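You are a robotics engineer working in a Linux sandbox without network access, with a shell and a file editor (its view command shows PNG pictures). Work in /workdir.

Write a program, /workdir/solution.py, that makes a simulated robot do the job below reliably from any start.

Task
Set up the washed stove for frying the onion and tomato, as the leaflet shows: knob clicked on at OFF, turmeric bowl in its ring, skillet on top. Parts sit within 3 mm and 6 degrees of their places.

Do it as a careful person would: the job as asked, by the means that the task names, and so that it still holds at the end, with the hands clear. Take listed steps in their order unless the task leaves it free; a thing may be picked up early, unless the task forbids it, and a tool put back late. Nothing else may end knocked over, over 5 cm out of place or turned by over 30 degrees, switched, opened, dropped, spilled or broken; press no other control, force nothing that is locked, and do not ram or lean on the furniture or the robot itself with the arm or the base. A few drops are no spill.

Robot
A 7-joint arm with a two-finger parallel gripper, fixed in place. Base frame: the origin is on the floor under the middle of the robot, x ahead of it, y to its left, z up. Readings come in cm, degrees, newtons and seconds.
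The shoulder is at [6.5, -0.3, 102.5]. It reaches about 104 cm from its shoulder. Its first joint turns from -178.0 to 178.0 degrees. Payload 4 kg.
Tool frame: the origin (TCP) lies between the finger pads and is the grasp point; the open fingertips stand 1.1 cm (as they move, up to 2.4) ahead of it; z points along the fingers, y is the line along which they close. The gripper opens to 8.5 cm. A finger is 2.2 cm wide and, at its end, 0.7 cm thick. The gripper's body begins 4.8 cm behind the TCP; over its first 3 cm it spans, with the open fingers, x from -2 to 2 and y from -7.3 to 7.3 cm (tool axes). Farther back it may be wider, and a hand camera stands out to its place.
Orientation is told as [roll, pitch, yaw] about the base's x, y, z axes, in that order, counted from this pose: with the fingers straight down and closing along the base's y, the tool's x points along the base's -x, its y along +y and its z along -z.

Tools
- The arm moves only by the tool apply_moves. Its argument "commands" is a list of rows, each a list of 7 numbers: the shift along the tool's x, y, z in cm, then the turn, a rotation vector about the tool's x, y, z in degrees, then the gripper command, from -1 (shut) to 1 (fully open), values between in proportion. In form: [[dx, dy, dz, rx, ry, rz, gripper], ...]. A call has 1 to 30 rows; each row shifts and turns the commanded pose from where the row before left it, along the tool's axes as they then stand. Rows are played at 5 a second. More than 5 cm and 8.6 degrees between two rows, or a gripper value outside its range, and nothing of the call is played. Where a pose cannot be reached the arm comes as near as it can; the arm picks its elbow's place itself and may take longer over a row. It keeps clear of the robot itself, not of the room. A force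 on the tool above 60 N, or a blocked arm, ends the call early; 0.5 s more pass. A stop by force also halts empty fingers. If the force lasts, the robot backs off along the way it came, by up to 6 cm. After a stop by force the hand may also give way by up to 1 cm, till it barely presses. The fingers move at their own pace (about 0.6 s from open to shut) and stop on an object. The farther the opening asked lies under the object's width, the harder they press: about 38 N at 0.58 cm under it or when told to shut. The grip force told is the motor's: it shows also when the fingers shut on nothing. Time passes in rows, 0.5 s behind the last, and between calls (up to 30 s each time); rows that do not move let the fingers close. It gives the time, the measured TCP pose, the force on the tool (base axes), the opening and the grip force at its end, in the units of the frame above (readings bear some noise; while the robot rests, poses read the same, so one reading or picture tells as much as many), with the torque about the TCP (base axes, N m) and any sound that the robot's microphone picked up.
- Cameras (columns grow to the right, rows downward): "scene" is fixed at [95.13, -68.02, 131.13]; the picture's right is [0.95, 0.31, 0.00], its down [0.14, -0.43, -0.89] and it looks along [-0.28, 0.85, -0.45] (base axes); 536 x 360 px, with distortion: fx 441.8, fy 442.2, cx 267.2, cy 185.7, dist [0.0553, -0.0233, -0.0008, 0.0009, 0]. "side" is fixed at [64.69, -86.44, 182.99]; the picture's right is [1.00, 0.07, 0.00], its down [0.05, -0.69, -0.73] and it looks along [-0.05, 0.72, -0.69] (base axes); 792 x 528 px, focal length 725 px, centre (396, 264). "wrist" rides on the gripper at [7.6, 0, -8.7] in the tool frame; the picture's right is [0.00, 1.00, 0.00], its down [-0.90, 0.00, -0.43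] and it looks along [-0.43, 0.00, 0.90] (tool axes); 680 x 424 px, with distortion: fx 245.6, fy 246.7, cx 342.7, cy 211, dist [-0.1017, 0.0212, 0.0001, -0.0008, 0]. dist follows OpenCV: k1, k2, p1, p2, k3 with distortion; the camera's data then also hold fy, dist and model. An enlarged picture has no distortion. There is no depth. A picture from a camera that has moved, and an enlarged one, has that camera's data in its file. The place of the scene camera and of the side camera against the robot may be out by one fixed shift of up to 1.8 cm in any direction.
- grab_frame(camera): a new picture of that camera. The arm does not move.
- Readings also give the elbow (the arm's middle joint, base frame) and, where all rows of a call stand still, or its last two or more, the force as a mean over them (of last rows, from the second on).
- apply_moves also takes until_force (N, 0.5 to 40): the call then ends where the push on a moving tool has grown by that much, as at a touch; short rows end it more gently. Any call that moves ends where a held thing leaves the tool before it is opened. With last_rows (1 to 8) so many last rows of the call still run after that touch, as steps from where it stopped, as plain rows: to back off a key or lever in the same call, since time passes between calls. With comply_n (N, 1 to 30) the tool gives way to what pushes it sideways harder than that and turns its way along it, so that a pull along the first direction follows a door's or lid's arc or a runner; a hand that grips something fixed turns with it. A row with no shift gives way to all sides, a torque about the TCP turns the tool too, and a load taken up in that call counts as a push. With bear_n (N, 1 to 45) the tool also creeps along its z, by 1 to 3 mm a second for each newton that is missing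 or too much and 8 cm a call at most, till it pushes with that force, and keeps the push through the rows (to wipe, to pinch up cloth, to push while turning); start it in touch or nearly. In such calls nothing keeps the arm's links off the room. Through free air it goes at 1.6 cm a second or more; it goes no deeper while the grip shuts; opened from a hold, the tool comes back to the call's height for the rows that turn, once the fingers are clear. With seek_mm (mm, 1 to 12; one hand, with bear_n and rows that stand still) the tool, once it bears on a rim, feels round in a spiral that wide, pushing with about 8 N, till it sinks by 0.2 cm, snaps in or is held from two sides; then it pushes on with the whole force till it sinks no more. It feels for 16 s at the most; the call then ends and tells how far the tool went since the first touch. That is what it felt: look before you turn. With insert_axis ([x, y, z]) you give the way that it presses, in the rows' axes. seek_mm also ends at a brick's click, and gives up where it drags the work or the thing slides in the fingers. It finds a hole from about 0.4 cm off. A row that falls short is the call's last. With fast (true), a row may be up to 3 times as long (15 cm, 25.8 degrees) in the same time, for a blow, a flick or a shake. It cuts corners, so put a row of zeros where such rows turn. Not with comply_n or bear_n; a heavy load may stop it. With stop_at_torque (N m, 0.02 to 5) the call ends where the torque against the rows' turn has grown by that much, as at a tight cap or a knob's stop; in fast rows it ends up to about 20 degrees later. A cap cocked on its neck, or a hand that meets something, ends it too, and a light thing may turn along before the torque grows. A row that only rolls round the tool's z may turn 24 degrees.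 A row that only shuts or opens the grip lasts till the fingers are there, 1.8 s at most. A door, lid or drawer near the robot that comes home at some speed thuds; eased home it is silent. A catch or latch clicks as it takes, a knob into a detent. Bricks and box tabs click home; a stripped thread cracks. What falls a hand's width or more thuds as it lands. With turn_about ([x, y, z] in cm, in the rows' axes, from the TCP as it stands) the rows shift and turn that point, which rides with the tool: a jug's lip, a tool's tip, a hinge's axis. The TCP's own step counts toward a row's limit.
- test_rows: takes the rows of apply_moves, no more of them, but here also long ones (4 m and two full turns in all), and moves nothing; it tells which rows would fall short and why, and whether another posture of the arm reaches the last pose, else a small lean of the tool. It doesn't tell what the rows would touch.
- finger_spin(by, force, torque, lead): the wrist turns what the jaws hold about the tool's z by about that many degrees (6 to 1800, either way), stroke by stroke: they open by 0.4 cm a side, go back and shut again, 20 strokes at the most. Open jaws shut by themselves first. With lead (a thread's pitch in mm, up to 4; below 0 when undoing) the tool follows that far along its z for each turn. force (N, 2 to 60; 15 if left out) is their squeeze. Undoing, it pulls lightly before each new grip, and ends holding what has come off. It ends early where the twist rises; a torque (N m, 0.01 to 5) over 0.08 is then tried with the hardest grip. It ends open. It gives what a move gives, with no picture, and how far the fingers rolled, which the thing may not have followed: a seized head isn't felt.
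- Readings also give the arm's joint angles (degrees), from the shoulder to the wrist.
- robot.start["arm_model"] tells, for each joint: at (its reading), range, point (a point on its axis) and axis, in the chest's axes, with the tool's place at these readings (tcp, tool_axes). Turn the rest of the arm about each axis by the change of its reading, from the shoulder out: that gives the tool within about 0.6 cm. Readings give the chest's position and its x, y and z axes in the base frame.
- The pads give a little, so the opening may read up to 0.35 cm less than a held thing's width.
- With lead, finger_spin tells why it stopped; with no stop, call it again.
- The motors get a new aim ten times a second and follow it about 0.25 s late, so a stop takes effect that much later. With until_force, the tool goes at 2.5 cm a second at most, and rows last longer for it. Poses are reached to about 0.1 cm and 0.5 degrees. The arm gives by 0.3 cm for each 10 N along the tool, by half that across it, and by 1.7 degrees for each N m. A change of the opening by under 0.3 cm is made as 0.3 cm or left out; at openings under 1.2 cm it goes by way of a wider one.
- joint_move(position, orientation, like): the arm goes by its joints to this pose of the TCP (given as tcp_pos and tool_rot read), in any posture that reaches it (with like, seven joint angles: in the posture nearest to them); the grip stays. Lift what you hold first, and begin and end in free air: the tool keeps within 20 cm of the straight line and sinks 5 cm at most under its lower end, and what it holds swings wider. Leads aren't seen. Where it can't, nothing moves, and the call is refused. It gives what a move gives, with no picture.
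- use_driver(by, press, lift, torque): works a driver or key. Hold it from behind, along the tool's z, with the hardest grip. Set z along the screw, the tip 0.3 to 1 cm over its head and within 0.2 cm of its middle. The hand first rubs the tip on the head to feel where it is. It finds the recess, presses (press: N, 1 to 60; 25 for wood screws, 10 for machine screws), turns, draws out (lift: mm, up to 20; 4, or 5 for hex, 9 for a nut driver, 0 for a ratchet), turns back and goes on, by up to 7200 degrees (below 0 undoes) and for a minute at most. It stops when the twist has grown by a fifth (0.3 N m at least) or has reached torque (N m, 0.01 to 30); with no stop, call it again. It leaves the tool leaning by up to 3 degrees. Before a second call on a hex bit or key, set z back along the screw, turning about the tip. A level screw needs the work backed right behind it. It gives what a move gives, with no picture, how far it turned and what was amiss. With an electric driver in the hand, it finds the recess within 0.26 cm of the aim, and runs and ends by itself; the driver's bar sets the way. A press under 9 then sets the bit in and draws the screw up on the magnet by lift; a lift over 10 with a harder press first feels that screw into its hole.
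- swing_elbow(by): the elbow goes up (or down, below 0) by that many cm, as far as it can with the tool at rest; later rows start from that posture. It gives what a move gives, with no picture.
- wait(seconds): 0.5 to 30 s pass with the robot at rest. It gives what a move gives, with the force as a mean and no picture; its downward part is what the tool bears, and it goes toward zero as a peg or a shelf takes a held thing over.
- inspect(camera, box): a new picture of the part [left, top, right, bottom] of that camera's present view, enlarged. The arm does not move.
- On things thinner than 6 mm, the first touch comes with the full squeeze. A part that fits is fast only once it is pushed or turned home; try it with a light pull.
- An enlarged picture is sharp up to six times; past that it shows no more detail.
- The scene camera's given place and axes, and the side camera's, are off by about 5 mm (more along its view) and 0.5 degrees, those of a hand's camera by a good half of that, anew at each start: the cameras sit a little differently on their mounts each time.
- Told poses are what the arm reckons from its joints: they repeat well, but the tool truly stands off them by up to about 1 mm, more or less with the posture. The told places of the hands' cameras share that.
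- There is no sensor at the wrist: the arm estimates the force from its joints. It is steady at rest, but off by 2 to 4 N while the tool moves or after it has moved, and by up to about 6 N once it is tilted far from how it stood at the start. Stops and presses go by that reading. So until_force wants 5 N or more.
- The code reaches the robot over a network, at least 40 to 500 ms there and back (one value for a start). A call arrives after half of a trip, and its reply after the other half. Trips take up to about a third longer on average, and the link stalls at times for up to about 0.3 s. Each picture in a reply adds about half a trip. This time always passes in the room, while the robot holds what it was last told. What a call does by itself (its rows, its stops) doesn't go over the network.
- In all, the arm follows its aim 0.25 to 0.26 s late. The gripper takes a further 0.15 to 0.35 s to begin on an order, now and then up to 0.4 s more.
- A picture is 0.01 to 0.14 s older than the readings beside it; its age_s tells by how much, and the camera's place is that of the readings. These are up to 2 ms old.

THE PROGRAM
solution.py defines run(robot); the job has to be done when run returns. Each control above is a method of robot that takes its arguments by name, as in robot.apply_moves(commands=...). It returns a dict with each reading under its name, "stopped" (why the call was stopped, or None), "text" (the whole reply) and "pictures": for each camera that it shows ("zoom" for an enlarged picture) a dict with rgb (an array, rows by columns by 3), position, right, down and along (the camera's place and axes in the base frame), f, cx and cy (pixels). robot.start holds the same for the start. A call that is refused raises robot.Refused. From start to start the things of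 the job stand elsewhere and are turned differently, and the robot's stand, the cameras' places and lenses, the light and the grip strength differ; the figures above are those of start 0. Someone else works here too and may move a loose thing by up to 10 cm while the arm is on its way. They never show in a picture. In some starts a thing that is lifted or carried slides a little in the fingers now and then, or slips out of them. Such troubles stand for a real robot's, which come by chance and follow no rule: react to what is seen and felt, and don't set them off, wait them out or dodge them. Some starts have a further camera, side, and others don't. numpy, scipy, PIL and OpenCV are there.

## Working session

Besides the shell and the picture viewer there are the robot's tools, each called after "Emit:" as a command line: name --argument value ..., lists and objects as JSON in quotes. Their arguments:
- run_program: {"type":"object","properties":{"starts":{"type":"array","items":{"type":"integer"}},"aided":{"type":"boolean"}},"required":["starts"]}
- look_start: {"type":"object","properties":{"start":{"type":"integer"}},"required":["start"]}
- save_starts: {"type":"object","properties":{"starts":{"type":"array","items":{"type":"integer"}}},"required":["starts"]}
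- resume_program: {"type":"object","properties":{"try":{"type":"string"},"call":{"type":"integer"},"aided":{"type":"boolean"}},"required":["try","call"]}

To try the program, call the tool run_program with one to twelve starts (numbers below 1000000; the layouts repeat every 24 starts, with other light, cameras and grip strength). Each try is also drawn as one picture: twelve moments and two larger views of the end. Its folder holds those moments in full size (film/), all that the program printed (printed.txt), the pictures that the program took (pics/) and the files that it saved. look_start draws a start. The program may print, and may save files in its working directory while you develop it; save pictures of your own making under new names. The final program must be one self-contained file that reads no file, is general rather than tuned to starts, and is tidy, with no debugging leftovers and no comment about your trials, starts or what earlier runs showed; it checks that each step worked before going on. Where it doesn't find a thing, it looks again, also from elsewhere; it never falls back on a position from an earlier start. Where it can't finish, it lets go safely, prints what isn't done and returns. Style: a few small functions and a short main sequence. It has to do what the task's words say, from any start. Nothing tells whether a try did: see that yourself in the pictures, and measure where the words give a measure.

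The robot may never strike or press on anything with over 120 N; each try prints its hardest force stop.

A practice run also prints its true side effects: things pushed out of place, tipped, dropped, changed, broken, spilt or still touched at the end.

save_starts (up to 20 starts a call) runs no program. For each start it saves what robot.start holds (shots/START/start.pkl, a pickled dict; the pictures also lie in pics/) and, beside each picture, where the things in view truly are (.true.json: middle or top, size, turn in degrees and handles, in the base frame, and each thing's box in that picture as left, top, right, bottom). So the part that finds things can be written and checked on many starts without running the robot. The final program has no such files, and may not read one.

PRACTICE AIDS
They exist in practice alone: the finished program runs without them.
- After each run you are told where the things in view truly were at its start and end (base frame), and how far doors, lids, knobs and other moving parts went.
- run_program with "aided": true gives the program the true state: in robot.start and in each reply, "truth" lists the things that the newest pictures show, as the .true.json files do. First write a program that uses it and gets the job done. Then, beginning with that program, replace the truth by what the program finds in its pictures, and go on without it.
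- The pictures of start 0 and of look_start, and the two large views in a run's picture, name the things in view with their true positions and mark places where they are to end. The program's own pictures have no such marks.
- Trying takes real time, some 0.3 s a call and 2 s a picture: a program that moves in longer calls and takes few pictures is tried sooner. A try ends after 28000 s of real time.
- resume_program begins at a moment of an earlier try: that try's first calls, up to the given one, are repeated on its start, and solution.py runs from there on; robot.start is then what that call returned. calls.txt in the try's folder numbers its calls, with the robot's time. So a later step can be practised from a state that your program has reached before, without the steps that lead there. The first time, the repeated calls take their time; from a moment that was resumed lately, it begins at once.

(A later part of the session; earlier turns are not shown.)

```bash
cd /workdir/dev; cat p2_shapes.py p3_vision.py
```

```text
# ---------------------------------------------------------------- shapes

def circle(radius, z, count):
    a = np.linspace(0, 2 * np.pi, count, endpoint=False)
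    return np.c_[radius * np.cos(a), radius * np.sin(a), z + 0 * a]


def box_lines(x0, x1, y0, y1, z):
    corners = [(x0, y0, z), (x1, y0, z), (x1, y1, z), (x0, y1, z)]
    return list(zip(corners, corners[1:] + corners[:1]))


def hand_pieces(gap):
    """Points on convex pieces that enclose the hand as its camera sees it, in the tool frame."""
    tip, half = finger_tip(gap), gap / 2
    pieces = [[(1.15, half, tip), (1.15, half + 0.75, tip), (1.15, half + 1.5, tip - 2.5),
               (1.15, half, tip - 4), (1.15, half + 1.5, tip - 4)],
              [(1.4, half + 0.2, tip - 3.6), (1.4, half + 2, tip - 3.6), (2, half + 3.1, tip - 5.6),
               (2, half - 0.6, tip - 5.2), (2, 0.6, -7.8), (2, 5.6 + 0.2 * gap, -7.8)],
              [(2, 0, -4.8), (2, 3.2, -4.8), (3.8, 0, -7.8), (3, 3.8, -7.8)]]
    corners = [np.array([(sx * x, side * y, z) for x, y, z in piece for sx in (1, -1)])
               for piece in pieces for side in (1, -1)]
    return [np.array([(a + b) / 2 for i, a in enumerate(box) for b in box[i:]]) for box in corners]


def hand_cloud(gap):
    """Points on the whole hand with its camera, in the tool frame."""
    camera = [(x, y, z) for x, z in ((5, -8), (8, -7.8), (11, -7)) for y in (-4.5, -2, 0, 2, 4.5)]
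    return np.vstack([*hand_pieces(gap), camera])


WRIST_CLOUD = np.vstack([circle(4.8 if z > -24 else 5.8, z, 12) for z in np.arange(-11, -37, -2.8)])


@dataclass(eq=False)
class Shape:
    """A thing's edges, about an upright axis through the middle of its foot."""
    name: str
    section: list                   # outline (radius, height) of its round body
    rings: list                     # its round edges: (radius, height[, x, y])
    lines: list = field(default_factory=list)
    period: float = 0               # it looks the same after this turn; 0 if it is round
    patch: tuple = None             # a circle on it (radius, height), and its tint there against the table
    rod: tuple = None               # a round handle along x: its ends and radius

    def __post_init__(self):
        points, tangents = [], []
        for r, z, *centre in self.rings:
            count = int(np.clip(20 * r, 16, 100))
            points.append(circle(r, z, count) + (*(centre or (0, 0)), 0))
            tangents.append(np.cross((0, 0, 1), circle(1, 0, count)))
        for a, b in np.array(self.lines, float):
            count = int(np.clip(4 * norm(b - a), 3, 30))
            points.append(a + (b - a) * np.linspace(0.1, 0.9, count)[:, None])
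            tangents.append(np.tile((b - a) / norm(b - a), (count, 1)))
        self.count = sum(map(len, points))
        normals = [np.zeros((self.count, 3))]
        for normal in np.roll(circle(1, 0, 18), 1, axis=1) if self.rod else ():
            a, b, radius = map(np.array, self.rod)
            points.append(np.linspace(a, b, 40) + radius * normal)
            tangents.append(np.tile((b - a) / norm(b - a), (40, 1)))
            normals.append(np.tile(normal, (40, 1)))
        self.points, self.tangents, self.normals = np.vstack(points), np.vstack(tangents), np.vstack(normals)
        self.radius, self.height = np.max(self.section, axis=0)
        self.solid = np.zeros((300, 600), np.float32)
        cv2.fillPoly(self.solid, [np.round(np.multiply(self.section, 50)).astype(np.int32)], 1)
        tops = [(r / 50, np.flatnonzero(column)[-1] / 50) for r, column in enumerate(self.solid.T) if column.any()]
        self.cloud = np.vstack([self.points, *(circle(r, z, 300) for r, z in tops[::-8])])
        self.hull = np.vstack([circle(r, z, 12 + int(2 * r)) for r, z in self.section])
        self.solid = cv2.erode(self.solid, np.ones((3, 3)))
        middle = [ring for ring in self.rings if len(ring) == 2]
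        self.round = Shape(self.name, self.section, middle) if self.period and middle else self

    def in_sight(self, eye):
        """Which edge points the round body does not hide from an eye; of the rod, those on its outline."""
        rays = eye - self.points
        rays /= norm(rays, axis=1, keepdims=True)
        way = self.points[:, None] + rays[:, None] * np.geomspace(0.12, 5, 24)[:, None]
        hidden = sample(self.solid, 50 * np.stack([norm(way[..., :2], axis=2), way[..., 2]], -1)).max(1) > 0.5
        return ~hidden & (abs((rays * self.normals).sum(1)) < 0.17)


SPINDLE, BOWL_RING = (8.2, -14.3), (-8.2, -14.0)
STOVE = Shape(
    "stove", [(1.3, 0), (3.4, 0), (3.4, 0.55), (3.1, 0.85), (1.55, 0.85), (1.3, 0.55)],
    [(8.2, 0), (3.4, 0.55), (1.3, 0.55), (7.6, 0), (3.1, 0.85), (1.55, 0.85),
     (2.6, 0, *BOWL_RING), (3.1, 0, *BOWL_RING), (2.2, 0, *SPINDLE)],
    box_lines(-13, 13, -18.5, 11.5, -0.2) + box_lines(6.9, 9.5, -11.75, -10.65, 0)
    + box_lines(6.9, 9.5, -17.95, -16.85, 0) + box_lines(3.1, 5.7, -14.85, -13.75, 0), 360)
FINGERS = Shape(        # the grey strips on the open fingers, in the tool frame
    "fingers", [(0, 0)], [],
    [((1.1, side * a[0], a[1]), (1.1, side * b[0], b[1])) for side in (1, -1)
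     for a, b in box_lines(4.44, 4.97, -2.71, 0.7, 0)] * 4, 360)


# ---------------------------------------------------------------- parts

@dataclass(eq=False)
class Grip:
    tool: np.ndarray    # the tool's pose in the part's frame
    width: float
    opening: float
    cost: float
    final: bool         # good for seating the part, and not only for moving it


def grips(width, spare, reach, low, headings, tilts, best=90, turn=0, flare=0):
    """Grips with the fingertips down to height low, reach away from the axis on each of the headings.

    The hand tilts about the closing line (more than best only to move the part), is turned
    against the heading, and leans outward by flare to follow a wall.
    """
    found = []
    for heading in headings:
        for tilt in tilts:
            rise = np.sin(np.radians(tilt))
            tips = (pose(yaw=heading) @ pose((-reach, 0, low), lean=(0, -flare)) @ pose(yaw=turn)
                    @ pose((0.8 * rise, 0, 1.1 * abs(rise)), lean=(0, -tilt)))
            found.append(Grip(tips @ DOWN @ pose((0, 0, -finger_tip(width))), width, min(width + spare, OPEN),
                              (tilt / 15) ** 2, abs(tilt) <= best))
    return found


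def turning_grips(width, low, top, low_overturned):
    """Grips across a small part from all round, for turning it up again after a fall."""
    over = pose((0, 0, top), lean=(0, 180))
    return grips(width, 2, 0, low, [0], range(-90, 91, 15), -1) + [
        replace(grip, tool=over @ grip.tool) for grip in grips(width, 2, 0, low_overturned, [0], range(-75, 76, 15), -1)]


@dataclass(eq=False)
class Part(Shape):
    seat: np.ndarray = None     # its place in the stove's frame
    entry: float = 1            # height over its seat at which it is clear of the stove
    grips: list = None
    drop: float = -0.3          # height over its seat to which it is lowered, unless it touches first
    push: float = 0             # force that it may take to push it home
    topple: float = 180         # how far it may lean after a fall
    detail: Shape = None        # more of its edges, where they are needed to tell which way up it lies

    def __post_init__(self):
        super().__post_init__()
        self.detail, self.middle = self.detail or self, np.array([0, 0, self.height / 2])
        inside = np.argwhere(self.solid) / 50
        z, r = inside[np.linspace(0, len(inside) - 1, 40).astype(int)].T
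        self.body = np.c_[r * np.cos(2.4 * np.arange(40)), r * np.sin(2.4 * np.arange(40)), z]
        clouds = {(width, opening): np.vstack([hand_cloud(opening)[::2], hand_pieces(width)[0], hand_pieces(width)[1]])
                  for width, opening in {(grip.width, grip.opening) for grip in self.grips}}
        self.tools = np.array([grip.tool for grip in self.grips])
        self.hands = np.array([place(grip.tool, clouds[grip.width, grip.opening]) for grip in self.grips])


def prongs():
    tops = [[(3.9, side, 5.5), (9.2, side, 5.5)] for side in (-0.18, 0.18)]
    return [place(pose(yaw=a), top) for a in (0, 90, 180, 270) for top in tops]


ROUND, TILTS = range(0, 360, 15), range(0, 46, 5)
DRIP_RING = Part(
    "drip ring", [(3.5, 0), (6.45, 0), (7.2, 1.5), (6.9, 1.5), (6.24, 0.12), (3.5, 0.3)],
    [(7.2, 1.5), (3.5, 0.3), (6.24, 0.12), (6.9, 1.5)], patch=(5, 0.1, 0.2, -0.37), seat=pose(), entry=0.9,
    grips=[grip for turn in (90, -90) for grip in grips(0.25, 1, 6.38, 0.7, ROUND, [0], turn=turn, flare=32)], drop=0.25, topple=50)
HEAD = Part(
    "burner head", [(0.89, 0), (1.25, 0), (1.25, 2.4), (2.8, 2.4), (2.8, 3.6), (2.2, 3.6), (2.05, 3.45), (2.05, 3), (0.89, 3)],
    [(2.8, 3.6), (0.89, 3), (2.2, 3.6), (2.05, 3.45), (2.05, 3), (2.8, 2.4), (0.89, 0), (1.2, 0.05)], patch=(2.5, 3.6, -0.25, -0.36),
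    seat=pose((0, 0, -1.4)), entry=2.25,
    grips=grips(5.6, 2, 0, 2.5, ROUND, TILTS, 25) + turning_grips(5.6, 2.3, 3.6, 0.3))
FLAME_RING = Part(
    "flame ring", [(0.86, 0), (1.95, 0), (1.95, 0.5), (2.9, 0.5), (2.9, 1.29), (2.4, 1.48), (1.05, 1.5), (0.86, 1.25)],
    [(2.9, 1.29), (1.05, 1.5), (0.86, 1.25), (2.9, 0.5), (1.95, 0), (0.86, 0)], patch=(1.5, 1.5, -0.35, 0.75),
    seat=pose((0, 0, 1.7)), entry=0.5,
    grips=grips(5.8, 2, 0, 0.6, ROUND, (0, 5, 10, 15)) + grips(5.8, 2, 0, 0.3, ROUND, TILTS, -1)
    + turning_grips(5.8, 0.3, 1.5, 0.3))
SPREADER = Part(
    "flame spreader", [(0, 0), (0.8, 0), (0.8, 0.55), (1.5, 0.55), (1.5, 1.36), (0, 1.6)],
    [(1.5, 1.36), (1.5, 0.55), (0.8, 0)], patch=(0.9, 1.5, -1.1, -0.4), seat=pose((0, 0, 2.6)), entry=0.5,
    grips=grips(3, 2, 0, 0.7, ROUND, (0, 5, 10, 15)) + grips(3, 2, 0, 0.3, ROUND, TILTS, -1)
    + turning_grips(3, 0.3, 1.6, 0.3))
STAND = Part(
    "pronged stand", [(8.28, 0), (8.78, 0), (8.78, 1.25), (8.28, 1.25)],
    [(8.78, 1.25), (8.28, 1.25), (8.28, 0.1), (8.78, 0.1)], prongs(), 90, (8.5, 1.2, -1.15, -0.3),
    seat=pose(yaw=45), entry=1, topple=60,
    grips=[grip for turn in (0, 180) for grip in grips(0.36, 2, 6.2, 3.6, (0, 90, 180, 270), TILTS, turn=turn)])
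KNOB_SECTION = [(0, 0), (1.9, 0), (1.9, 1), (1.65, 1.45), (0.55, 1.45), (0.55, 2.6), (0, 2.6)]
STRIPE = box_lines(-0.16, 0.16, 0.05, 1.57, 2.6)
RIDGE = box_lines(-0.5, 0.5, -1.65, 1.65, 2.55) + [((x, y, 1.5), (x, y, 2.5)) for x in (-0.5, 0.5) for y in (-1.65, 1.65)]
KNOB = Part(
    "gas knob", KNOB_SECTION, [(1.9, 1), (1.9, 0)], STRIPE * 3, 360, (1.3, 1.45, -1.2, -0.4),
    seat=pose((*SPINDLE, 0.2)), entry=1.1, push=52,
    detail=Shape("gas knob", KNOB_SECTION, [(1.9, 1.1), (1.9, 0), (0.33, 0), (1.65, 1.45)], STRIPE * 2 + RIDGE, 360),
    grips=grips(1.1, 2, 0, 1.55, (90, 270), [0]) + grips(3.8, 2, 0, 0.3, ROUND, TILTS, -1)
    + turning_grips(3.8, 0.3, 2.6, 1.2))
BOWL = Part(
    "turmeric bowl", [(0, 0), (2.3, 0), (2.93, 2.6), (2.67, 2.6), (2.15, 0.25), (0, 0.25)],
    [(2.93, 2.6), (2.67, 2.6)], patch=(2.8, 2.6, 0.2, -0.32), seat=pose((*BOWL_RING, 0)), entry=0.4, topple=15,
    grips=grips(5.8, 2, 0, 1.2, ROUND, TILTS))
SKILLET = Part(
    "skillet", [(0, 0), (8.1, 0), (10, 4.1), (9.5, 4.1), (7.9, 1.5), (0, 1.5)], [(10, 4.1), (9.5, 4.1)],
    [], 360, (9.75, 4.1, -1.1, -0.15), rod=((10.8, 0, 2.73), (24, 0, 4.65), 1.32), seat=pose((0, 0, 5.5)), entry=0.3, topple=25,
    grips=[replace(grip, cost=(heading / 50) ** 2)      # best across from the handle, which then stays in sight
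           for heading in range(-130, 131, 10) for turn in (90, -90)
           for grip in grips(0.4, 1.6, 8.85, 1.85, [heading], [0], turn=turn, flare=22)])
PARTS = [DRIP_RING, HEAD, FLAME_RING, SPREADER, STAND, KNOB, BOWL, SKILLET]
SEARCH_ORDER = [SKILLET, STAND, DRIP_RING, FLAME_RING, HEAD, BOWL, KNOB, SPREADER]     # the most distinct first


# ---------------------------------------------------------------- pictures

GRID = 0.2          # cell of a plan view
TABLE = 74.0        # height of the table top


class View:
    """A picture of the hand camera; mount is how the camera sits off its told place.

    The hand is masked out, unless gap is None.
    """

    def __init__(self, picture, tool, gap, mount):
        self.lens, self.rgb, self.tool = picture, picture["rgb"].astype(np.float32), tool
        self.told = pose(picture["position"])
        axes = np.column_stack([picture["right"], picture["down"], picture["along"]])
        self.told[:3, :3] = Rotation.from_matrix(axes).as_matrix()
        self.camera = self.told @ mount
        self.tone = cv2.GaussianBlur(16 * np.sqrt(self.rgb + 4), (0, 0), 1.0)
        self.slope = slopes(self.tone, 1.0)
        self.free = np.ones(self.rgb.shape[:2], np.float32)
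        for piece in hand_pieces(gap) if gap is not None else ():
            self.hide(place(tool, piece))
        margin = 2 * int(picture["f"] / 120) + 1
        self.free = cv2.erode(self.free, np.ones((margin, margin)), borderValue=0)

    def hide(self, points):
        """Leave out of the picture what lies within the outline of these points."""
        outline = np.clip(self.project(points), -5000, 5000).astype(np.int32)
        cv2.fillConvexPoly(self.free, cv2.convexHull(outline), 0)

    def rub_out(self, shape, T):
        """Leave a known thing's edges out of the picture."""
        seen = shape.in_sight(place(inv(T), self.camera[:3, 3]))
        ends = [self.project(place(T, (shape.points + by * shape.tangents)[seen])) for by in (-0.4, 0.4)]
        lines = np.clip(np.stack(ends, 1), -5000, 5000).astype(np.int32)
        cv2.polylines(self.free, lines, False, 0, int(np.clip(0.45 * self.scale(T[:3, 3]), 1, 50)))

    def project(self, points, camera=None):
        local = place(inv(self.camera if camera is None else camera), points)
        x, y = (np.clip(local[..., i] / np.maximum(local[..., 2], 0.1), -3, 3) for i in (0, 1))
        if "dist" in self.lens:
            (k1, k2, p1, p2, _), r2 = self.lens["dist"], x * x + y * y
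            k = 1 + k1 * r2 + k2 * r2 * r2
            x, y = (x * k + 2 * p1 * x * y + p2 * (r2 + 2 * x * x),
                    y * k + 2 * p2 * x * y + p1 * (r2 + 2 * y * y))
        f = self.lens["f"]
        return np.stack([x * f + self.lens["cx"], y * self.lens.get("fy", f) + self.lens["cy"]], -1) - 0.5

    def scale(self, point):
        """Pixels per cm at a point."""
        return self.lens["f"] / max(place(inv(self.camera), point)[2], 1)

    def shows(self, points):
        """The share of some points that is in the picture, and not behind the hand."""
        return sample(self.free, self.project(points)[None]).mean()

    def promise(self, shape, poses, blur):
        """For each of many poses, how well the picture's edges near the shape's run along with them."""
        scale = self.scale(poses[0, :3, 3])
        slope = self.slope * self.free
        slope = cv2.GaussianBlur(np.dstack([slope.real, slope.imag]), (0, 0), max(blur * scale, 0.5))
        seen = np.flatnonzero(shape.in_sight(place(inv(poses[0]), self.camera[:3, 3])))
        seen = seen[::1 + len(seen) // 120]
        pixels, ahead = (self.project(place(poses, shape.points[seen] + by * shape.tangents[seen])) for by in (0, 0.01))
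        along = np.exp(-2j * np.angle((ahead - pixels) @ (1, 1j)))
        return -(sample(slope, pixels) @ (1, 1j) * along).real.mean(1)

    def hued(self, part, table_tint):
        """How nearly each pixel has the part's colour."""
        return self.free * alike(tint(cv2.GaussianBlur(self.rgb, (0, 0), 1.5)) - table_tint, part)

    def edges(self, shape, T, window):
        """Look across the shape's edges, up to window to either side, for the picture's edges.

        Gives the indices of the edge points in sight, the pixels found for them, the
        directions looked in, and whether an edge running the right way was found.
        """
        points, tangents = place(T, shape.points), shape.tangents @ T[:3, :3].T
        pixels = self.project(points)
        seen = np.flatnonzero((sample(self.free, pixels[None])[0] > 0.5)
                              & shape.in_sight(place(inv(T), self.camera[:3, 3])))
        if not len(seen):
            return seen, np.zeros((0, 2)), np.zeros((0, 2)), np.zeros(0, bool)
        pixels = pixels[seen]
        along = self.project(points[seen] + 0.01 * tangents[seen]) - pixels
        along /= norm(along, axis=1, keepdims=True) + 1e-9
        across = along[:, ::-1] * (1, -1)
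        reach = max(1.5, window * self.scale(T[:3, 3]))
        offsets = np.arange(-np.ceil(reach) - 1, np.ceil(reach) + 1.1, 0.5)
        line = pixels[:, None] + across[:, None] * offsets[:, None]
        strips = np.array([sample(self.tone, line + k * along[:, None]) for k in (-2, 0, 2)])
        rise = norm(strips.mean(0)[:, 2:] - strips.mean(0)[:, :-2], axis=2)
        drift = norm(strips[2] - strips[0], axis=2)[:, 1:-1] / 4
        before, here, after, offsets = rise[:, :-2], rise[:, 1:-1], rise[:, 2:], offsets[2:-2]
        peaks = (here >= before) & (here > after) & (here > 1.2 + 2 * drift[:, 1:-1])
        best = np.argmax(peaks * np.sqrt(here) * np.exp(-(offsets / reach) ** 2), axis=1)
        a, b, c, found = (m[np.arange(len(best)), best] for m in (before, here, after, peaks))
        offset = offsets[best] + np.clip(0.25 * (a - c) / np.minimum(a - 2 * b + c, -1e-6), -0.25, 0.25)
        return seen, pixels + across * offset[:, None], across, found & (abs(offset) <= reach)


def slopes(image, soft):
    """The direction of an image's slopes as doubled angles; near 1 in size where they are well over soft."""
    dy, dx = np.gradient(image, axis=(0, 1))
    slope = ((dx + 1j * dy) ** 2).mean(2)
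    return slope / (abs(slope) + soft ** 2)


def sample(image, pixels):
    pixels = pixels.astype(np.float32)
    return cv2.remap(image, pixels[..., 0], pixels[..., 1], cv2.INTER_LINEAR)


def misfit(view, shape, T, match, camera=None):
    """How far, in cm, the shape's edges lie from the picture's edges matched with them."""
    seen, pixels, across, found = match
    gaps = ((view.project(place(T, shape.points[seen]), camera) - pixels) * across).sum(1)
    return gaps[found] / view.scale(T[:3, 3])


def solve(errors, slack, start, window):
    """The values, within about slack of zero, that make the errors least; outliers count little."""
    def weighed(x):
        e = errors(x * slack) / (0.3 * window)
        return np.r_[np.sign(e) * np.sqrt(np.log1p(e * e)) * 0.5, x]
    return slack * least_squares(weighed, start / slack, method="lm", max_nfev=12 * (len(slack) + 1)).x


def fit(view, shape, T, slack, windows=(0.4, 0.25, 0.15, 0.1, 0.06, 0.06)):
    """Refine a shape's pose; slack says how freely it shifts and turns in its own axes."""
    slack, step = np.maximum(slack, 1e-4), np.zeros(6)
    for window in windows:
        match = view.edges(shape, T @ nudge(step), window)
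        step = solve(lambda s: misfit(view, shape, T @ nudge(s), match), slack, step, window)
    return T @ nudge(step)


def support(view, shape, T):
    """How many of the shape's edge points the picture bears out."""
    return view.edges(shape, T, 0.06)[3].sum()


def agreement(view, shape, T, window=0.06):
    """The share of the shape's edge points in sight that the picture bears out."""
    found = view.edges(shape, T, window)[3]
    return found.sum() / max(len(found), 0.25 * shape.count)


def promise(views, shape, poses, blur):
    return np.mean([view.promise(shape, poses, blur) for view in views], axis=0)


def search(views, shape, T, spread, pivot):
    """The most promising pose of a shape that may be shifted from T, and turned about a pivot, by up to the spread."""
    steps, random = np.zeros((1, 6)), np.random.default_rng(0)
    for stage, blur in enumerate((0.2, 0.12, 0.08, 0.05, 0.03)):
        tries = steps[random.integers(len(steps), size=2500)] + random.uniform(-1, 1, (2500, 6)) * 0.45 ** stage
        steps = np.vstack([steps, tries])
        poses = pivot @ nudge(steps * spread) @ inv(pivot) @ T
        best = np.argsort(0.01 * (steps ** 2).sum(1) - promise(views, shape, poses, blur))[:20]
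        steps = steps[best]
    return poses[best[0]]


def locate(view, shape, T, spread, pivot=None):
    """Fit a shape that may be off T by up to the spread: shifts and turns in the axes of the pivot, or its own."""
    slack = np.minimum(spread, (0.3, 0.3, 0.2, 2, 2, 3 * bool(shape.period)))
    guess = search([view], shape, T, spread, T if pivot is None else pivot)
    guesses = [guess @ pose(yaw=-angles(inv(T) @ guess)[0])] * bool(shape.period) + [guess]
    fits = [fit(view, shape, T, slack)] + [fit(view, shape, start, slack, (0.15, 0.1, 0.06, 0.06)) for start in guesses]
    return fits[np.argmax([support(view, shape, found) / 1.02 ** rank for rank, found in enumerate(fits)])]


def locate_level(view, shape, T):
    """Fit a shape that stands level near T, at T's height."""
    T = locate(view, shape.round, T, (0.8, 0.8, 0, 0, 0, 0))
    return locate(view, shape, T, (0.15, 0.15, 0, 0, 0, shape.period / 2)) if shape.period else T


def locate_resting(view, shape, T):
    """Fit a shape that was last seen at T, and may lie cocked on something."""
    turn = 12 * bool(shape.period)
    level = locate(view, shape, T, (0.8, 0.8, 0.12, 0.5, 0.5, turn))
    if agreement(view, shape, level) > 0.75:
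        return level
    cocked = locate(view, shape, shifted(T, (0, 0, 0.4)), (1.5, 1.5, 1.2, 18, 18, turn))
    return cocked if support(view, shape, cocked) > 1.15 * support(view, shape, level) else level


def scatter(T, reach):
    """A pose shifted to each point of a level grid within reach."""
    x, y = np.mgrid[-reach:reach:0.5, -reach:reach:0.5]
    return nudge(np.c_[x.ravel(), y.ravel(), np.zeros((x.size, 4))][np.hypot(x, y).ravel() < reach]) @ T


def ranked(stacks, score):
    """The best pose of each of some stacks of poses, the very best first."""
    best = [max(zip(score(poses), poses), key=lambda pair: pair[0]) for poses in stacks]
    return [T for _, T in sorted(best, key=lambda pair: -pair[0])]


def fallen(views, part, ground, table_tint, spot, reach, coarse=1):
    """Poses in which a part may have come to rest within reach of a spot, any way up; the likeliest first."""
    step, stacks = coarse * min(15, 40 / part.radius), []
    for lean in np.linspace(0, part.topple, 1 + round(part.topple / step)):
        for yaw in np.linspace(0, 360, 1 + int(360 * np.sin(np.radians(lean)) / step), endpoint=False):
            stacks.append(scatter(pose(spot, yaw, (0, lean)) @ pose(-part.middle), reach))
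            stacks[-1][:, 2, 3] -= ground.room(stacks[-1], part.hull)[0]
    hues = [view.hued(part, table_tint) for view in views]
    return ranked(stacks, lambda poses: promise(views, part.detail.round, poses, 0.2 * coarse ** 0.5) + np.mean(
        [sample(hue, view.project(place(poses, part.body))).mean(1) for view, hue in zip(views, hues)], axis=0))


def matches(views, shape, T):
    """For each of the shape's edge points in sight in some views, whether its view bears it out."""
    return np.concatenate([view.edges(shape, T, 0.08)[3] for view in views])


def locate_fallen(views, part, guesses):
    """Refine the first few unlike guesses in several views; gives the best."""
    shape, unlike, fits = part.detail, [], []
    for T in guesses:
        if len(unlike) < 6 and all(leaning(inv(T) @ other) > 80 / part.radius for other in unlike):
            unlike.append(T)
    for T in unlike:
        T = search(views, shape.round, T, (0.7, 0.7, 0.7, 12, 12, 0), T @ pose(part.middle))
        if part.period:
            spins = np.linspace(0, part.period, 45)
            T = max((T @ pose(yaw=yaw) for yaw in spins), key=lambda T: matches(views, shape, T).sum())
            T = search(views, shape, T, (0.2, 0.2, 0.2, 3, 3, spins[1]), T)
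        fits.append(T)
    return max(fits, key=lambda T: (matches(views, shape, T) - 0.6).sum())


def tint(rgb):
    """Brightness and warmth of colours."""
    logs = np.log(rgb + 3)
    return np.stack([logs.mean(-1), logs[..., 0] - logs[..., 2]], -1)


def alike(tints, shape):
    """How nearly some tints, taken against the table's, are the shape's."""
    apart = (np.minimum(tints, (0.25, 0.9)) - shape.patch[2:]) / (0.45, 0.22)
    return np.exp(-0.5 * (apart ** 2).sum(-1))


class Plan:
    """A view laid on the table's plane, round the point under the camera; for finding things anywhere in it."""

    def __init__(self, view, table_tint):
        self.view, self.eye = view, view.camera[:3, 3]
        x, y = np.meshgrid(*[np.arange(-250, 251) * GRID] * 2)
        self.cells = np.stack([x + self.eye[0], y + self.eye[1], 0 * x + TABLE], -1)
        pixels = view.project(self.cells)
        blur = max(0.7, 0.6 * GRID * view.lens["f"] / (self.eye[2] - TABLE))
        rgb, free = sample(cv2.GaussianBlur(view.rgb, (0, 0), blur), pixels), sample(view.free, pixels)
        self.slope = free * slopes(np.log(rgb + 10), 0.03)
        self.tint = tint(rgb) - table_tint

    def round_each(self, image, radius, height, turns):
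        """For each cell, the mean of an image along a level circle about it, as the camera sees that."""
        zoom = (self.eye[2] - TABLE) / (self.eye[2] - height)
        cells = int(radius * zoom / GRID) + 3
        z = np.arange(-cells, cells + 1) + 1j * np.arange(-cells, cells + 1)[:, None]
        ring = np.exp(-(abs(z) - radius * zoom / GRID) ** 2 / 0.6)
        means = fftconvolve(image, ring / ring.sum() * np.exp(-1j * turns * np.angle(z)), "same").real
        return cv2.warpAffine(means, cv2.getRotationMatrix2D((250, 250), 0, 1 / zoom), means.shape)

    def rub_out(self, shape, T):
        """Keep a known thing's edges from being taken for another's."""
        rays = place(T, shape.points) - self.eye
        for cell in rays[:, :2] / rays[:, 2:] * (TABLE - self.eye[2]) / GRID + 250:
            column, row = np.clip(np.round(cell), 2, 498).astype(int)
            self.slope[row - 2:row + 3, column - 2:column + 3] = 0

    def likely(self, shape, height, where=1):
        """The likeliest few places for a shape standing at this height, each with its score."""
        score = where * np.mean([self.round_each(self.slope, r, height + z, 2) for r, z in shape.round.rings[:3]], 0)
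        if shape.patch:
            score = score * self.round_each(alike(self.tint, shape), shape.patch[0], height + shape.patch[1], 0)
        for _ in range(3):
            row, column = np.unravel_index(np.argmax(score), score.shape)
            yield score[row, column], pose([*self.cells[row, column, :2], height])
            cv2.circle(score, (int(column), int(row)), int(1.5 / GRID), 0, -1)


def calibrate(views, hand, stove):
    """The camera's mount and the stove's pose that fit all views of the stove and one of the fingers."""
    slack = np.r_[[0.25] * 6, 1, 1, 1, 0.02, 0.02, 2, [0.01] * 3 * len(views)]
    own = [fit(view, STOVE, stove, (1, 1, 0.5, 0.4, 0.4, 1), (0.7, 0.5, 0.3, 0.2, 0.1)) for view in views]
    matches = [view.edges(STOVE, T, 0.08) for view, T in zip(views, own)]

    def stove_errors(x):
        cameras = [shifted(view.told @ nudge(x[:6]), by) for view, by in zip(views, x[12:].reshape(-1, 3))]
        return np.concatenate([misfit(view, STOVE, stove @ nudge(x[6:12]), match, camera)
                               for view, match, camera in zip(views, matches, cameras)])

    x = solve(stove_errors, slack, np.zeros(len(slack)), 0.4)
    hand.camera = hand.told @ nudge(x[:6])
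    near = [hand.tool @ pose(np.subtract(cell, (3, 2, 1)) / 9) for cell in np.ndindex(7, 5, 3)]
    fingers = max(near, key=lambda T: agreement(hand, FINGERS, T, 0.08))
    match = hand.edges(FINGERS, fit(hand, FINGERS, fingers, (0.5, 0.5, 0.5, 0, 0, 0), (0.1, 0.06)), 0.06)
    for window in (0.4, 0.1):
        x = solve(lambda x: np.r_[stove_errors(x), misfit(hand, FINGERS, hand.tool, match, hand.told @ nudge(x[:6]))],
                  slack, x, window)
    return nudge(x[:6]), stove @ nudge(x[6:12])
```

```bash
cd /workdir/dev; cat p4_plan.py
```

```text
# ---------------------------------------------------------------- planning

def on_stove(points):
    """Which points, in the stove's frame, lie over its top."""
    return (abs(points[..., 0]) < 13) & (abs(points[..., 1] + 3.5) < 15)


class Ground:
    """The height of whatever stands on the table; the room behind the stove is left to the leaflet."""

    def __init__(self, stove, places):
        self.frame = inv(stove)
        y, x = np.mgrid[-80:80:GRID, -80:80:GRID]
        top = np.where(on_stove(np.stack([x, y], -1)), 0, -8.0)
        top = np.where((x > -31) & (x < 23) & (y > 15), np.minimum(1.6 * (y - 15) - 6, 19), top)
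        top[np.hypot(x - SPINDLE[0], y - SPINDLE[1]) < 0.6] = 1.4
        for shape, T in [(STOVE, stove), *places.items()]:
            points = place(self.frame @ T, shape.cloud)
            np.maximum.at(top, self.cells(points), points[:, 2])
        discs = [cv2.getStructuringElement(cv2.MORPH_ELLIPSE, (size, size)) for size in (3, 15)]
        self.tight, self.roomy = (cv2.dilate(top, disc) for disc in discs)

    @staticmethod
    def cells(points):
        cells = np.clip((points[..., :2] + 80) / GRID + 0.5, 0, 160 / GRID - 1).astype(int)
        return cells[..., 1], cells[..., 0]

    def room(self, T, cloud):
        """How high the lowest points of a cloud at T are: over the ground, and over the ground nearby."""
        points = place(self.frame @ T, cloud)
        cells = self.cells(points)
        return [(points[..., 2] - top[cells]).min(-1) for top in (self.tight, self.roomy)]


def strain(arm, ground, part, T):
    """For each of a part's grips, how awkward it is with the part at T; infinite if it can't be done."""
    tools = T @ part.tools
    stretch = np.maximum(arm.stretch(tools), arm.stretch(shifted(tools, (0, 0, part.entry + 1.5))))
    roll, bend, turn = np.abs(arm.wrist_joints(tools))
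    able = (stretch < REACH) & (stretch > 33) & (roll < 70) & (bend > 15) & (bend < BEND) & (turn < 145)
    able[able] = ground.room(tools[able], WRIST_CLOUD)[1] > 0.5
    over, near = ground.room(T, part.hands[able])
    cost = np.full(len(tools), np.inf)
    cost[able] = np.where(over > -0.1, np.clip(-2 * near, 0, 4), np.inf)
    return cost + (roll / 60) ** 2 + (turn / 90) ** 2 + (15 / bend) ** 2 + np.maximum(stretch - REACH + 1.5, 0)


def resting_places(arm, ground, part, stove, T, attitude=np.eye(4)):
    """Free level places where a part may be put down, in this attitude, for a new grip."""
    inward = (arm.shoulder - T[:3, 3]) * (1, 1, 0)
    near = place(inv(stove), T[:3, 3] + np.outer((0, 4, 8), inward / norm(inward)))
    spots = [(x, y, -8) for x, y, _ in near if y > -15] + [(x, y, -8) for x in (-23, -32, -41) for y in (-12, -2)]
    if part.radius < 3:
        spots.append((0, -13.5, 0))
    foot = np.vstack([part.cloud[::7], part.hull])
    poses = [stove @ pose(spot, yaw) @ attitude for spot in spots for yaw in range(0, int(part.period or 360), 15)]
    return [there for there in poses if ground.room(there, foot)[1] > -0.1]


def turn_up(arm, ground, part, stove, T):
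    """The grip and place that bring a toppled part upright, or else to where fewer moves can."""
    def strains(poses):
        return np.reshape([strain(arm, ground, part, there) for there in poses], (-1, len(part.grips)))

    rests, costs = [], np.zeros((0, len(part.grips)))       # for each grip, the cost from a resting place on
    for leans, height in (([0], part.middle[2]), ([90, -90], part.radius), ([180], part.middle[2])):
        poses = [there for lean in leans for there in resting_places(
            arm, ground, part, stove, T, pose((0, 0, height), lean=(0, lean)) @ pose(-part.middle))]
        here = strains(poses)
        if rests:
            onward = (here + costs.min(0)).min(1) + [30 + 5 * (there[2, 3] > stove[2, 3]) for there in poses]
            here = here + onward[:, None]
        rests, costs = rests + poses, np.vstack([costs, here])
    spins = [pose(yaw=np.degrees(np.arctan2(T[2, 1], T[2, 0])) + yaw) for yaw in ROUND]
    total = strains([T @ spin for spin in spins])[:, None] + costs
    if not np.isfinite(total).any():
        return None
    spin, rest, grip = np.unravel_index(np.argmin(total), total.shape)
    return replace(part.grips[grip], tool=spins[spin] @ part.tools[grip]), rests[rest] @ inv(spins[spin]), False


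def choose(arm, ground, part, stove, T):
    """The grip for a part at T, where to take it, and whether that is its seat; None if there is no way."""
    if part.radius < 3 and leaning(T) > 30:
        return turn_up(arm, ground, part, stove, T)
    own, final = np.array([(grip.cost, 0 if grip.final else np.inf) for grip in part.grips]).T
    take = strain(arm, ground, part, T) + own
    seats = [stove @ part.seat @ pose(yaw=yaw) for yaw in np.arange(0, 360, part.period or 15)]
    seat = np.array([strain(arm, ground, part, there) for there in seats]) + final
    best, grip = np.unravel_index(np.argmin(take + seat), seat.shape)
    cost, way = take[grip] + seat[best, grip], (part.grips[grip], seats[best], True)
    if cost > 12:
        for there in resting_places(arm, ground, part, stove, T):
            rest = strain(arm, ground, part, there)
            total = 10 + (take + rest).min() + (rest + own + seat).min() + 4 * (there[2, 3] < stove[2, 3] - 1)
            if total < cost:
                cost, way = total, (part.grips[np.argmin(take + rest)], there, False)
    return way if cost < np.inf else None


def stairs(arm, ground, part, held, corners):
    """Goals that take a held part past some corners, low down and stepping up only before what is in the way.

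    Also gives a measure of how far, and for how long, the part could fall on that way.
    """
    load = np.vstack([place(held, np.vstack([part.cloud[::5], part.hull])), hand_cloud(arm.gap), WRIST_CLOUD])
    goals, height, risk = [], arm.tool[2, 3], 0
    for a, b in zip(corners, corners[1:]):
        count = 2 + int(max(norm((b - a)[:2]), norm((b - a)[3:]) / 5))
        way = [tool_on(course * (1, 1, 0, 1, 1, 1)) for course in np.linspace(a, b, count)]
        needed = [1.3 - ground.room(tool, load)[1] for tool in way]
        for i, tool in enumerate(way):
            if max(needed[i:i + 3]) > height + 0.3:
                goals += [shifted(tool, (0, 0, height))] * (i > 0)
                height = max(needed[i:i + 5])
                goals.append(shifted(tool, (0, 0, height)))
            foot = (ground.frame @ shifted(tool, (0, 0, height)) @ held)[:3, 3]
            risk += (foot[2] + 8 * (not on_stove(foot))) ** 2 + 2
        goals.append(shifted(way[-1], (0, 0, height)))
    goals[-1][2, 3] = max(height, corners[-1][2])
    return [arm.drawn_in(goal) for goal in goals], risk
```

```bash
cd /workdir/dev; cat p5_job.py
```

```text
# ---------------------------------------------------------------- looking

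LOOKOUTS = [(32, 0), (-34, -4), (0, -20), (-40, 6), (30, -14), (-30, -16), (48, -6), (-52, -6), (0, 4)]


def camera_pose(point, distance, heading, slant=0):
    """The tool pose whose camera looks at a point from a distance, slanting towards the heading."""
    tool = pose(yaw=heading, lean=(0, -CAMERA_LEAN - slant)) @ DOWN
    return shifted(tool, point - place(tool @ CAMERA, (0, 0, distance)))


class Scene:
    """What the hand camera has found: its own mount, the stove, and where each part was last seen."""

    def __init__(self, arm):
        self.arm, self.mount, self.stove, self.table_tint = arm, np.eye(4), None, 0
        self.places, self.seated, self.upset = {}, [], None
        self.whole = View(arm.robot.start["pictures"]["wrist"], arm.tool, None, self.mount)
        self.camera = inv(arm.tool) @ self.whole.told

    def look(self, points, margin=1.0, hand=False):
        """A picture, enlarged to show the points and a margin round them; the hand is masked unless wanted."""
        arm, size = self.arm, np.array(self.whole.free.shape[::-1])
        around = np.reshape(points, (-1, 1, 3)) + margin * np.r_[circle(1, 0, 12), circle(0.6, 0.8, 6)]
        pixels = np.clip(self.whole.project(around.reshape(-1, 3), arm.tool @ self.camera @ self.mount), 0, size)
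        half = size / 2 * max(*np.ptp(pixels, axis=0) / size, 1 / 6)
        middle = np.clip((pixels.min(0) + pixels.max(0)) / 2, half, size - half)
        if half[0] > 0.45 * size[0]:
            reply = arm.robot.grab_frame(camera="wrist")
        else:
            reply = arm.robot.inspect(camera="wrist", box=np.r_[middle - half, middle + half].astype(int).tolist())
        return View(*reply["pictures"].values(), arm.tool, None if hand else arm.gap, self.mount)

    def aim(self, point, distance, heading, slant=0):
        """Turn the camera on a point, from a little higher if the hand would not be clear of things."""
        tool = self.arm.drawn_in(camera_pose(point, distance, heading, slant))
        lack = 2 - self.ground().room(tool, np.vstack([hand_cloud(OPEN), WRIST_CLOUD]))[1]
        self.arm.travel(self.arm.drawn_in(shifted(tool, (0, 0, max(lack, 0)))))

    def find_stove(self):
        """Look round for the stove, beginning where the room's camera points."""
        arm, room = self.arm, self.arm.robot.start["pictures"]["scene"]
        middle = room["position"] + np.multiply(room["along"], (TABLE + 8 - room["position"][2]) / room["along"][2])
        for bearing in arm.bearing(middle) + np.array([0, 30, -30, 60, -60]):
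            arm.unfold(bearing)
            view = self.look([*arm.tool[:2, 3], TABLE], 45)
            for _, T in Plan(view, 0).likely(STOVE, TABLE + 8):
                self.stove = locate_level(view, STOVE, T)
                if agreement(view, STOVE, self.stove) > 0.5 and self.measure_stove():
                    return True
        return False

    def measure_stove(self):
        """View the stove from several sides, to learn its exact place and the camera's mount."""
        views, ahead = [], angles(self.stove)[0] + 90
        for spot, distance, turn, slant in (((0, -12), 36, 0, 0), ((7, -8), 27, 70, -20), ((-7, -8), 26, -100, -20),
                                            ((0, -9), 28, -10, -40), ((3, -10), 24, 0, -15)):
            self.aim(place(self.stove, (*spot, 0)), distance, ahead + turn, slant)
            views.append(self.look(place(self.stove, STOVE.points)))
        hand = self.look(place(self.arm.tool, FINGERS.points), hand=True)
        mount, self.stove = calibrate(views, hand, self.stove)
        self.mount = mount
        for view in views:
            view.camera = view.told @ mount
        beside = views[0].project(place(self.stove, [[(x, y, -8) for x in (-22, -19, 19, 22) for y in range(-14, 10)]]))
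        self.table_tint = tint(np.median(sample(views[0].rgb, beside)[sample(views[0].free, beside) > 0.5], axis=0))
        return np.median([agreement(view, STOVE, self.stove) for view in views]) > 0.6

    def survey(self, spot, wanted=None):
        """Look down on a spot and note the loose parts round it; gives those that were seen."""
        ahead = self.stove[:3, 1]
        self.aim(np.r_[spot[:2], TABLE] - 5 * ahead, 37, angles(self.stove)[0] + 90)
        view = self.look([*spot[:2], TABLE], 24)
        plan, seen = Plan(view, self.table_tint), []
        for shape in (STOVE, *self.seated):
            plan.rub_out(shape, self.places.get(shape, self.stove))
        cells = place(inv(self.stove), plan.cells)
        levels = ((self.stove[2, 3], on_stove(cells)),
                  (self.stove[2, 3] - 8, ~on_stove(cells) & (abs(cells[..., 1] + 8) < 36)))
        for part in (part for part in SEARCH_ORDER if part not in self.seated):
            likely = sorted((c for level in levels for c in plan.likely(part, *level)), key=lambda c: -c[0])
            guesses = [T for score, T in likely[:3] if score > 0.25]
            if part in self.places and self.places[part][2, 3] > TABLE + 4:
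                guesses.insert(0, self.places[part])
            if any(self.confirm(view, part, T, part is wanted) for T in guesses):
                plan.rub_out(part, self.places[part])
                seen.append(part)
        return seen

    def confirm(self, view, part, T, wanted):
        """Note the part's place if it lies near T; unless it is known there and not wanted, look closer first."""
        T = locate_loose(view, part, T)
        if not recognised(view, part, T, 0.5):
            return False
        if wanted or norm((T - self.places.get(part, pose()))[:3, 3]) > 0.8:
            view = self.look(place(T, part.points), 1.5)
            T = locate_loose(view, part, T)
            if not recognised(view, part, T):
                return False
            self.places[part] = T
        return True

    def look_round(self, point, reach, distance, sides):
        """Pictures of what is within reach of a point, from above and from one or two sides."""
        views = []
        for turn, slant in ((0, 0), (70, -35), (-70, -35))[:1 + sides]:
            self.aim(point, distance, angles(self.stove)[0] + 90 + turn, slant)
            views.append(self.look(point, reach))
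        return views

    def leave_only(self, part, views):
        """Take out of some views what might be mistaken for the part."""
        for other, T in [(STOVE, self.stove), *self.places.items()]:
            for view in views * (other is not part):
                view.rub_out(other, T)
                if other.radius < 3 and other not in self.seated:
                    view.hide(place(T, other.hull))
        return views

    def hiding_places(self, part, ground, spot):
        """Where a fallen part may be: at the spot itself, or where something round it looks most like the part."""
        yield spot
        views = self.leave_only(part, self.look_round(spot, 16, 32, 1))
        for _ in range(3):
            middle = place(fallen(views, part, ground, self.table_tint, spot, 16, coarse=3)[0], part.middle)
            yield middle
            for view in views:
                view.hide(middle + circle(min(part.radius, 2), 0, 12))

    def rummage(self, part, spot):
        """Look round a spot for a part that may lie any way up; True if it is found."""
        ground, best = Ground(self.stove, {other: self.places[other] for other in self.seated}), 0.55
        spot = spot - (0, 0, ground.room(pose(spot), np.zeros((1, 3)))[0] - part.middle[2] - 0.5)
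        for middle in self.hiding_places(part, ground, spot):
            views = self.look_round(middle, part.radius + 2, part.radius + 22, 2)
            T = locate_fallen(views, part, fallen(views, part, ground, self.table_tint, middle, 2 + part.radius / 5))
            found = matches(self.leave_only(part, views), part.detail, T)
            share = found.sum() / max(len(found), 1.2 * part.detail.count)
            if share > best:
                best, self.places[part] = share, T
            if best > 0.68:
                break
        return best > 0.55

    def find(self, part, attempt):
        """Look for a part where it was last seen, then from other places; one that may have toppled, from the side too."""
        spots = np.roll([place(self.stove, (*spot, 0)) for spot in LOOKOUTS], -attempt, axis=0)
        if part in self.places:
            aside = 4 * min(attempt, 1) * np.array([np.cos(2 * attempt), np.sin(2 * attempt), 0])
            spots = [self.places[part][:3, 3] + aside, *spots]
        for i, spot in enumerate(spots):
            seen = part in self.survey(spot, part)
            if part is self.upset and (part.topple > 90 if seen else i == 0):
                seen = self.rummage(part, place(self.places[part], part.middle))
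            if seen:
                return True
        return any(self.rummage(part, spot) for spot in spots)

    def ground(self, without=None):
        return Ground(self.stove, {part: T for part, T in self.places.items() if part is not without})

    def in_hand(self, part, held):
        """The part's pose in the tool frame, which was last held; None if it is no longer there."""
        arm = self.arm
        if not grips_something(arm):
            return None
        view = self.look(place(arm.tool @ held, part.points))
        T = locate(view, part, arm.tool @ held, (0.8, 0.3, 0.8, 10, 15, 10), arm.tool)
        return inv(arm.tool) @ T if agreement(view, part, T) > 0.4 else held

    def see_stove(self, part, T):
        """The stove's pose as it looks from here, past a part at T; if it has been moved, that is noted."""
        view = self.look(place(self.stove, STOVE.points))
        for other in self.seated:
            view.hide(place(self.places[other], other.round.cloud))
        view.hide(place(T, part.round.cloud))
        seen = fit(view, STOVE, self.stove, (0.1, 0.1, 0.05, 0.1, 0.1, 0.2), (0.25, 0.15, 0.1, 0.06))
        if agreement(view, STOVE, seen) < 0.4:
            stacks = [scatter(self.stove @ pose(yaw=yaw), 11) for yaw in range(-20, 21, 2)]
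            moved = ranked(stacks, lambda poses: view.promise(STOVE, poses, 0.3))[0]
            moved = locate(view, STOVE, moved, (0.5, 0.5, 0, 0, 0, 2))
            if agreement(view, STOVE, moved) > max(0.5, 1.5 * agreement(view, STOVE, seen)):
                self.places |= {other: moved @ inv(self.stove) @ self.places[other] for other in self.seated}
                self.stove = seen = moved
        return seen

    def offset(self, part):
        """How the part lies off its seat, seen from close by together with the stove; None if it isn't seen there."""
        seat = self.stove @ part.seat
        self.aim(place(seat, (0, 0, part.height)), 18 + 1.4 * part.radius, angles(self.stove)[0] + 90, 3 * part.radius - 30)
        seat = self.see_stove(part, seat) @ part.seat
        view = self.look(place(seat, part.points), 1.5)
        T = locate_resting(view, part, seat)
        if not recognised(view, part, T):
            self.upset = part
            return None
        self.places[part] = self.stove @ part.seat @ inv(seat) @ T
        return step_of(inv(seat) @ T)


def locate_loose(view, part, T):
    """Fit a part that lies near T, turned in any way; on the stove it need not be level."""
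    T = locate_level(view, part, T)
    return locate_resting(view, part, T) if T[2, 3] > TABLE + 4 else T


def recognised(view, part, T, share=0.7):
    """Whether the picture shows most of the part at T, and bears out this share of its edges."""
    return view.shows(place(T, part.points)) > 0.7 and agreement(view, part, T) > share


def is_home(off, part, strict):
    """Whether a part that lies so much off its seat may stay there."""
    shift, turn = (0.2, 2.5) if strict and not part.push else (0.27, 4.5)
    return norm(off[:2]) < shift and off[2] < 0.3 and norm(off[3:5]) < 3.5 and abs(off[5]) < turn


def grips_something(arm):
    return arm.grip == -1 and arm.gap > 0.08


# ---------------------------------------------------------------- handling

def backed(tool, by):
    return tool @ pose((0, 0, -by))


def pick(arm, scene, part, grip):
    """Grip the part; gives its pose in the tool frame, or None if that failed."""
    T = scene.places[part]
    if not arm.travel(backed(T @ grip.tool, 4), grip.opening):
        return None
    view = scene.look(place(T, part.points), 1.5)
    T = locate_resting(view, part, T)
    if agreement(view, part, T) < (0.5 if part is scene.upset else 0.68):
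        return None
    scene.places[part], tool = T, T @ grip.tool
    arm.move(backed(tool, 2.5), speed=8)
    arm.settle(backed(tool, 2.5))
    if arm.move(tool, speed=2.5, touch=10):
        arm.jaws(0)
        if grips_something(arm) and abs(arm.gap + 0.1 - grip.width) < 0.45:
            return inv(arm.tool) @ T
    let_go(arm, grip.opening)
    return None


def carry(arm, ground, part, held, target):
    """Bring the part to above the target, by the way on which it would fall least far."""
    end = shifted(target @ inv(held), (0, 0, part.entry + 1.2))
    a, b = arm.course(arm.tool), arm.course(end)
    aside = np.r_[b[1] - a[1], a[0] - b[0], 0, 0, 0, 0]
    corners = [a + share * (b - a) + by * aside for share in (0.3, 0.6) for by in (0.15, -0.15, 0.3, -0.3, 0.45, -0.45)]
    ways = [(a, b)] + [(a, corner, b) for corner in corners if -14 < place(ground.frame, corner[:3])[1] < 4
                       and np.allclose(arm.drawn_in(tool_on(corner)), tool_on(corner))]
    goals, _ = min((stairs(arm, ground, part, held, way) for way in ways), key=lambda found: found[1])
    return arm.move(*goals, end, speed=9)


def line_up(arm, scene, part, held, target):
    """Hold the part just over the target; gives its pose in the tool frame, or None if it is lost."""
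    for lift in (1.2, 0.6, 0.3):
        held = scene.in_hand(part, held)
        if held is None:
            break
        above = shifted(target @ inv(held), (0, 0, part.entry + lift))
        sideways = norm((arm.tool @ held - target)[:2, 3])
        if not arm.move(above, speed=5):
            return None
        arm.settle(above)
        if lift < 1 and sideways < 0.1:
            break
    return held


def put(arm, part, held, target, final):
    """Lower the part onto the target, and work it home if that is its seat; True if it went all the way."""
    def height():
        return (arm.tool @ held - target)[2, 3] - max(part.drop, 0)

    arm.snapped = False
    arm.move(shifted(target @ inv(held), (0, 0, part.drop)), speed=0.8, touch=7)
    if final and height() > 0.4:
        arm.feel_in()
    if final and part.push and height() < 0.6:
        arm.press(part.push)
    return height() < 0.5 and (arm.snapped or not (final and part.push))


def set_down(arm):
    """Lower whatever is still in the fingers till it rests."""
    if grips_something(arm) and arm.reply["ft_force"][2] < 4:
        arm.move(shifted(arm.tool, (0, 0, TABLE + 1 - arm.tool[2, 3])), speed=2, touch=7)


def let_go(arm, gap):
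    """Open the fingers to this gap and draw them out along themselves."""
    arm.jaws(gap)
    arm.move(arm.drawn_in(backed(arm.tool, 4)), speed=6)


def deliver(arm, scene, part, held, target, final):
    """Put the held part on the target, lifting it for another go if it sticks.

    Gives its last known pose in the tool frame, and whether it went all the way.
    """
    for attempt in range(3 if final else 1):
        stove = scene.stove
        if attempt:
            arm.move(shifted(arm.tool, (0, 0, part.entry + 0.5)), speed=4)
        if final:
            scene.see_stove(part, arm.tool @ held)
        target = scene.stove @ inv(stove) @ target
        if scene.stove is not stove and not carry(arm, scene.ground(without=part), part, held, target):
            break
        lined_up = line_up(arm, scene, part, held, target)
        if lined_up is None:
            break
        held = lined_up
        if put(arm, part, held, target, final):
            return held, True
    return held, False


def bring(arm, scene, part, lead):
    """Take the part to its seat, aiming off by lead, or to where it can be gripped better; True if to its seat."""
    ground = scene.ground(without=part)
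    grip, target, final = choose(arm, ground, part, scene.stove, scene.places[part]) or (None,) * 3
    held = grip and pick(arm, scene, part, grip)
    if held is None:
        return False
    target = shifted(target, final * scene.stove[:3, :2] @ lead)
    home = carry(arm, ground, part, held, target)
    if home:
        held, home = deliver(arm, scene, part, held, target, final)
    if not home:
        scene.upset = part
        set_down(arm)
    T = arm.tool @ held
    scene.places[part] = T if grips_something(arm) else shifted(T, (0, 0, -ground.room(T, part.cloud)[0]))
    let_go(arm, min(grip.opening, grip.width + 1.6))
    return home and final


def set_part(arm, scene, part):
    """Bring one part to its seat, allowing for how earlier goes missed; True once it is seen to be there."""
    lead, misses = np.zeros(2), 0
    for attempt in range(14):
        if not scene.find(part, attempt):
            return False
        off = scene.offset(part) if bring(arm, scene, part, lead) else None
        if off is None:
            continue
        if is_home(off, part, strict=misses < 2):
            scene.seated.append(part)
            return True
        misses += 1
        if off[2] < 0.3 and not part.push:
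            lead = np.clip(lead - 0.6 * off[:2], -0.2, 0.2)
    return False


def set_up(arm, scene):
    """Find the stove and the parts, and set the parts in the leaflet's order for as long as that works."""
    if not scene.find_stove():
        return
    for spot in LOOKOUTS:
        if len(scene.places) < len(PARTS):
            scene.survey(place(scene.stove, (*spot, 0)))
    for part in PARTS:
        if not set_part(arm, scene, part):
            return


def run(robot):
    arm = Arm(robot)
    scene = Scene(arm)
    try:
        set_up(arm, scene)
    except robot.Refused as refusal:
        print("The robot refused a call:", refusal)
    if grips_something(arm):
        set_down(arm)
        let_go(arm, arm.gap + 1.5)
    arm.travel(arm.drawn_in(shifted(arm.tool, (0, 0, 10))))
    left = [part.name for part in PARTS if part not in scene.seated]
    print("Not in place: " + ", ".join(left) if left else "The stove is set up.")
```

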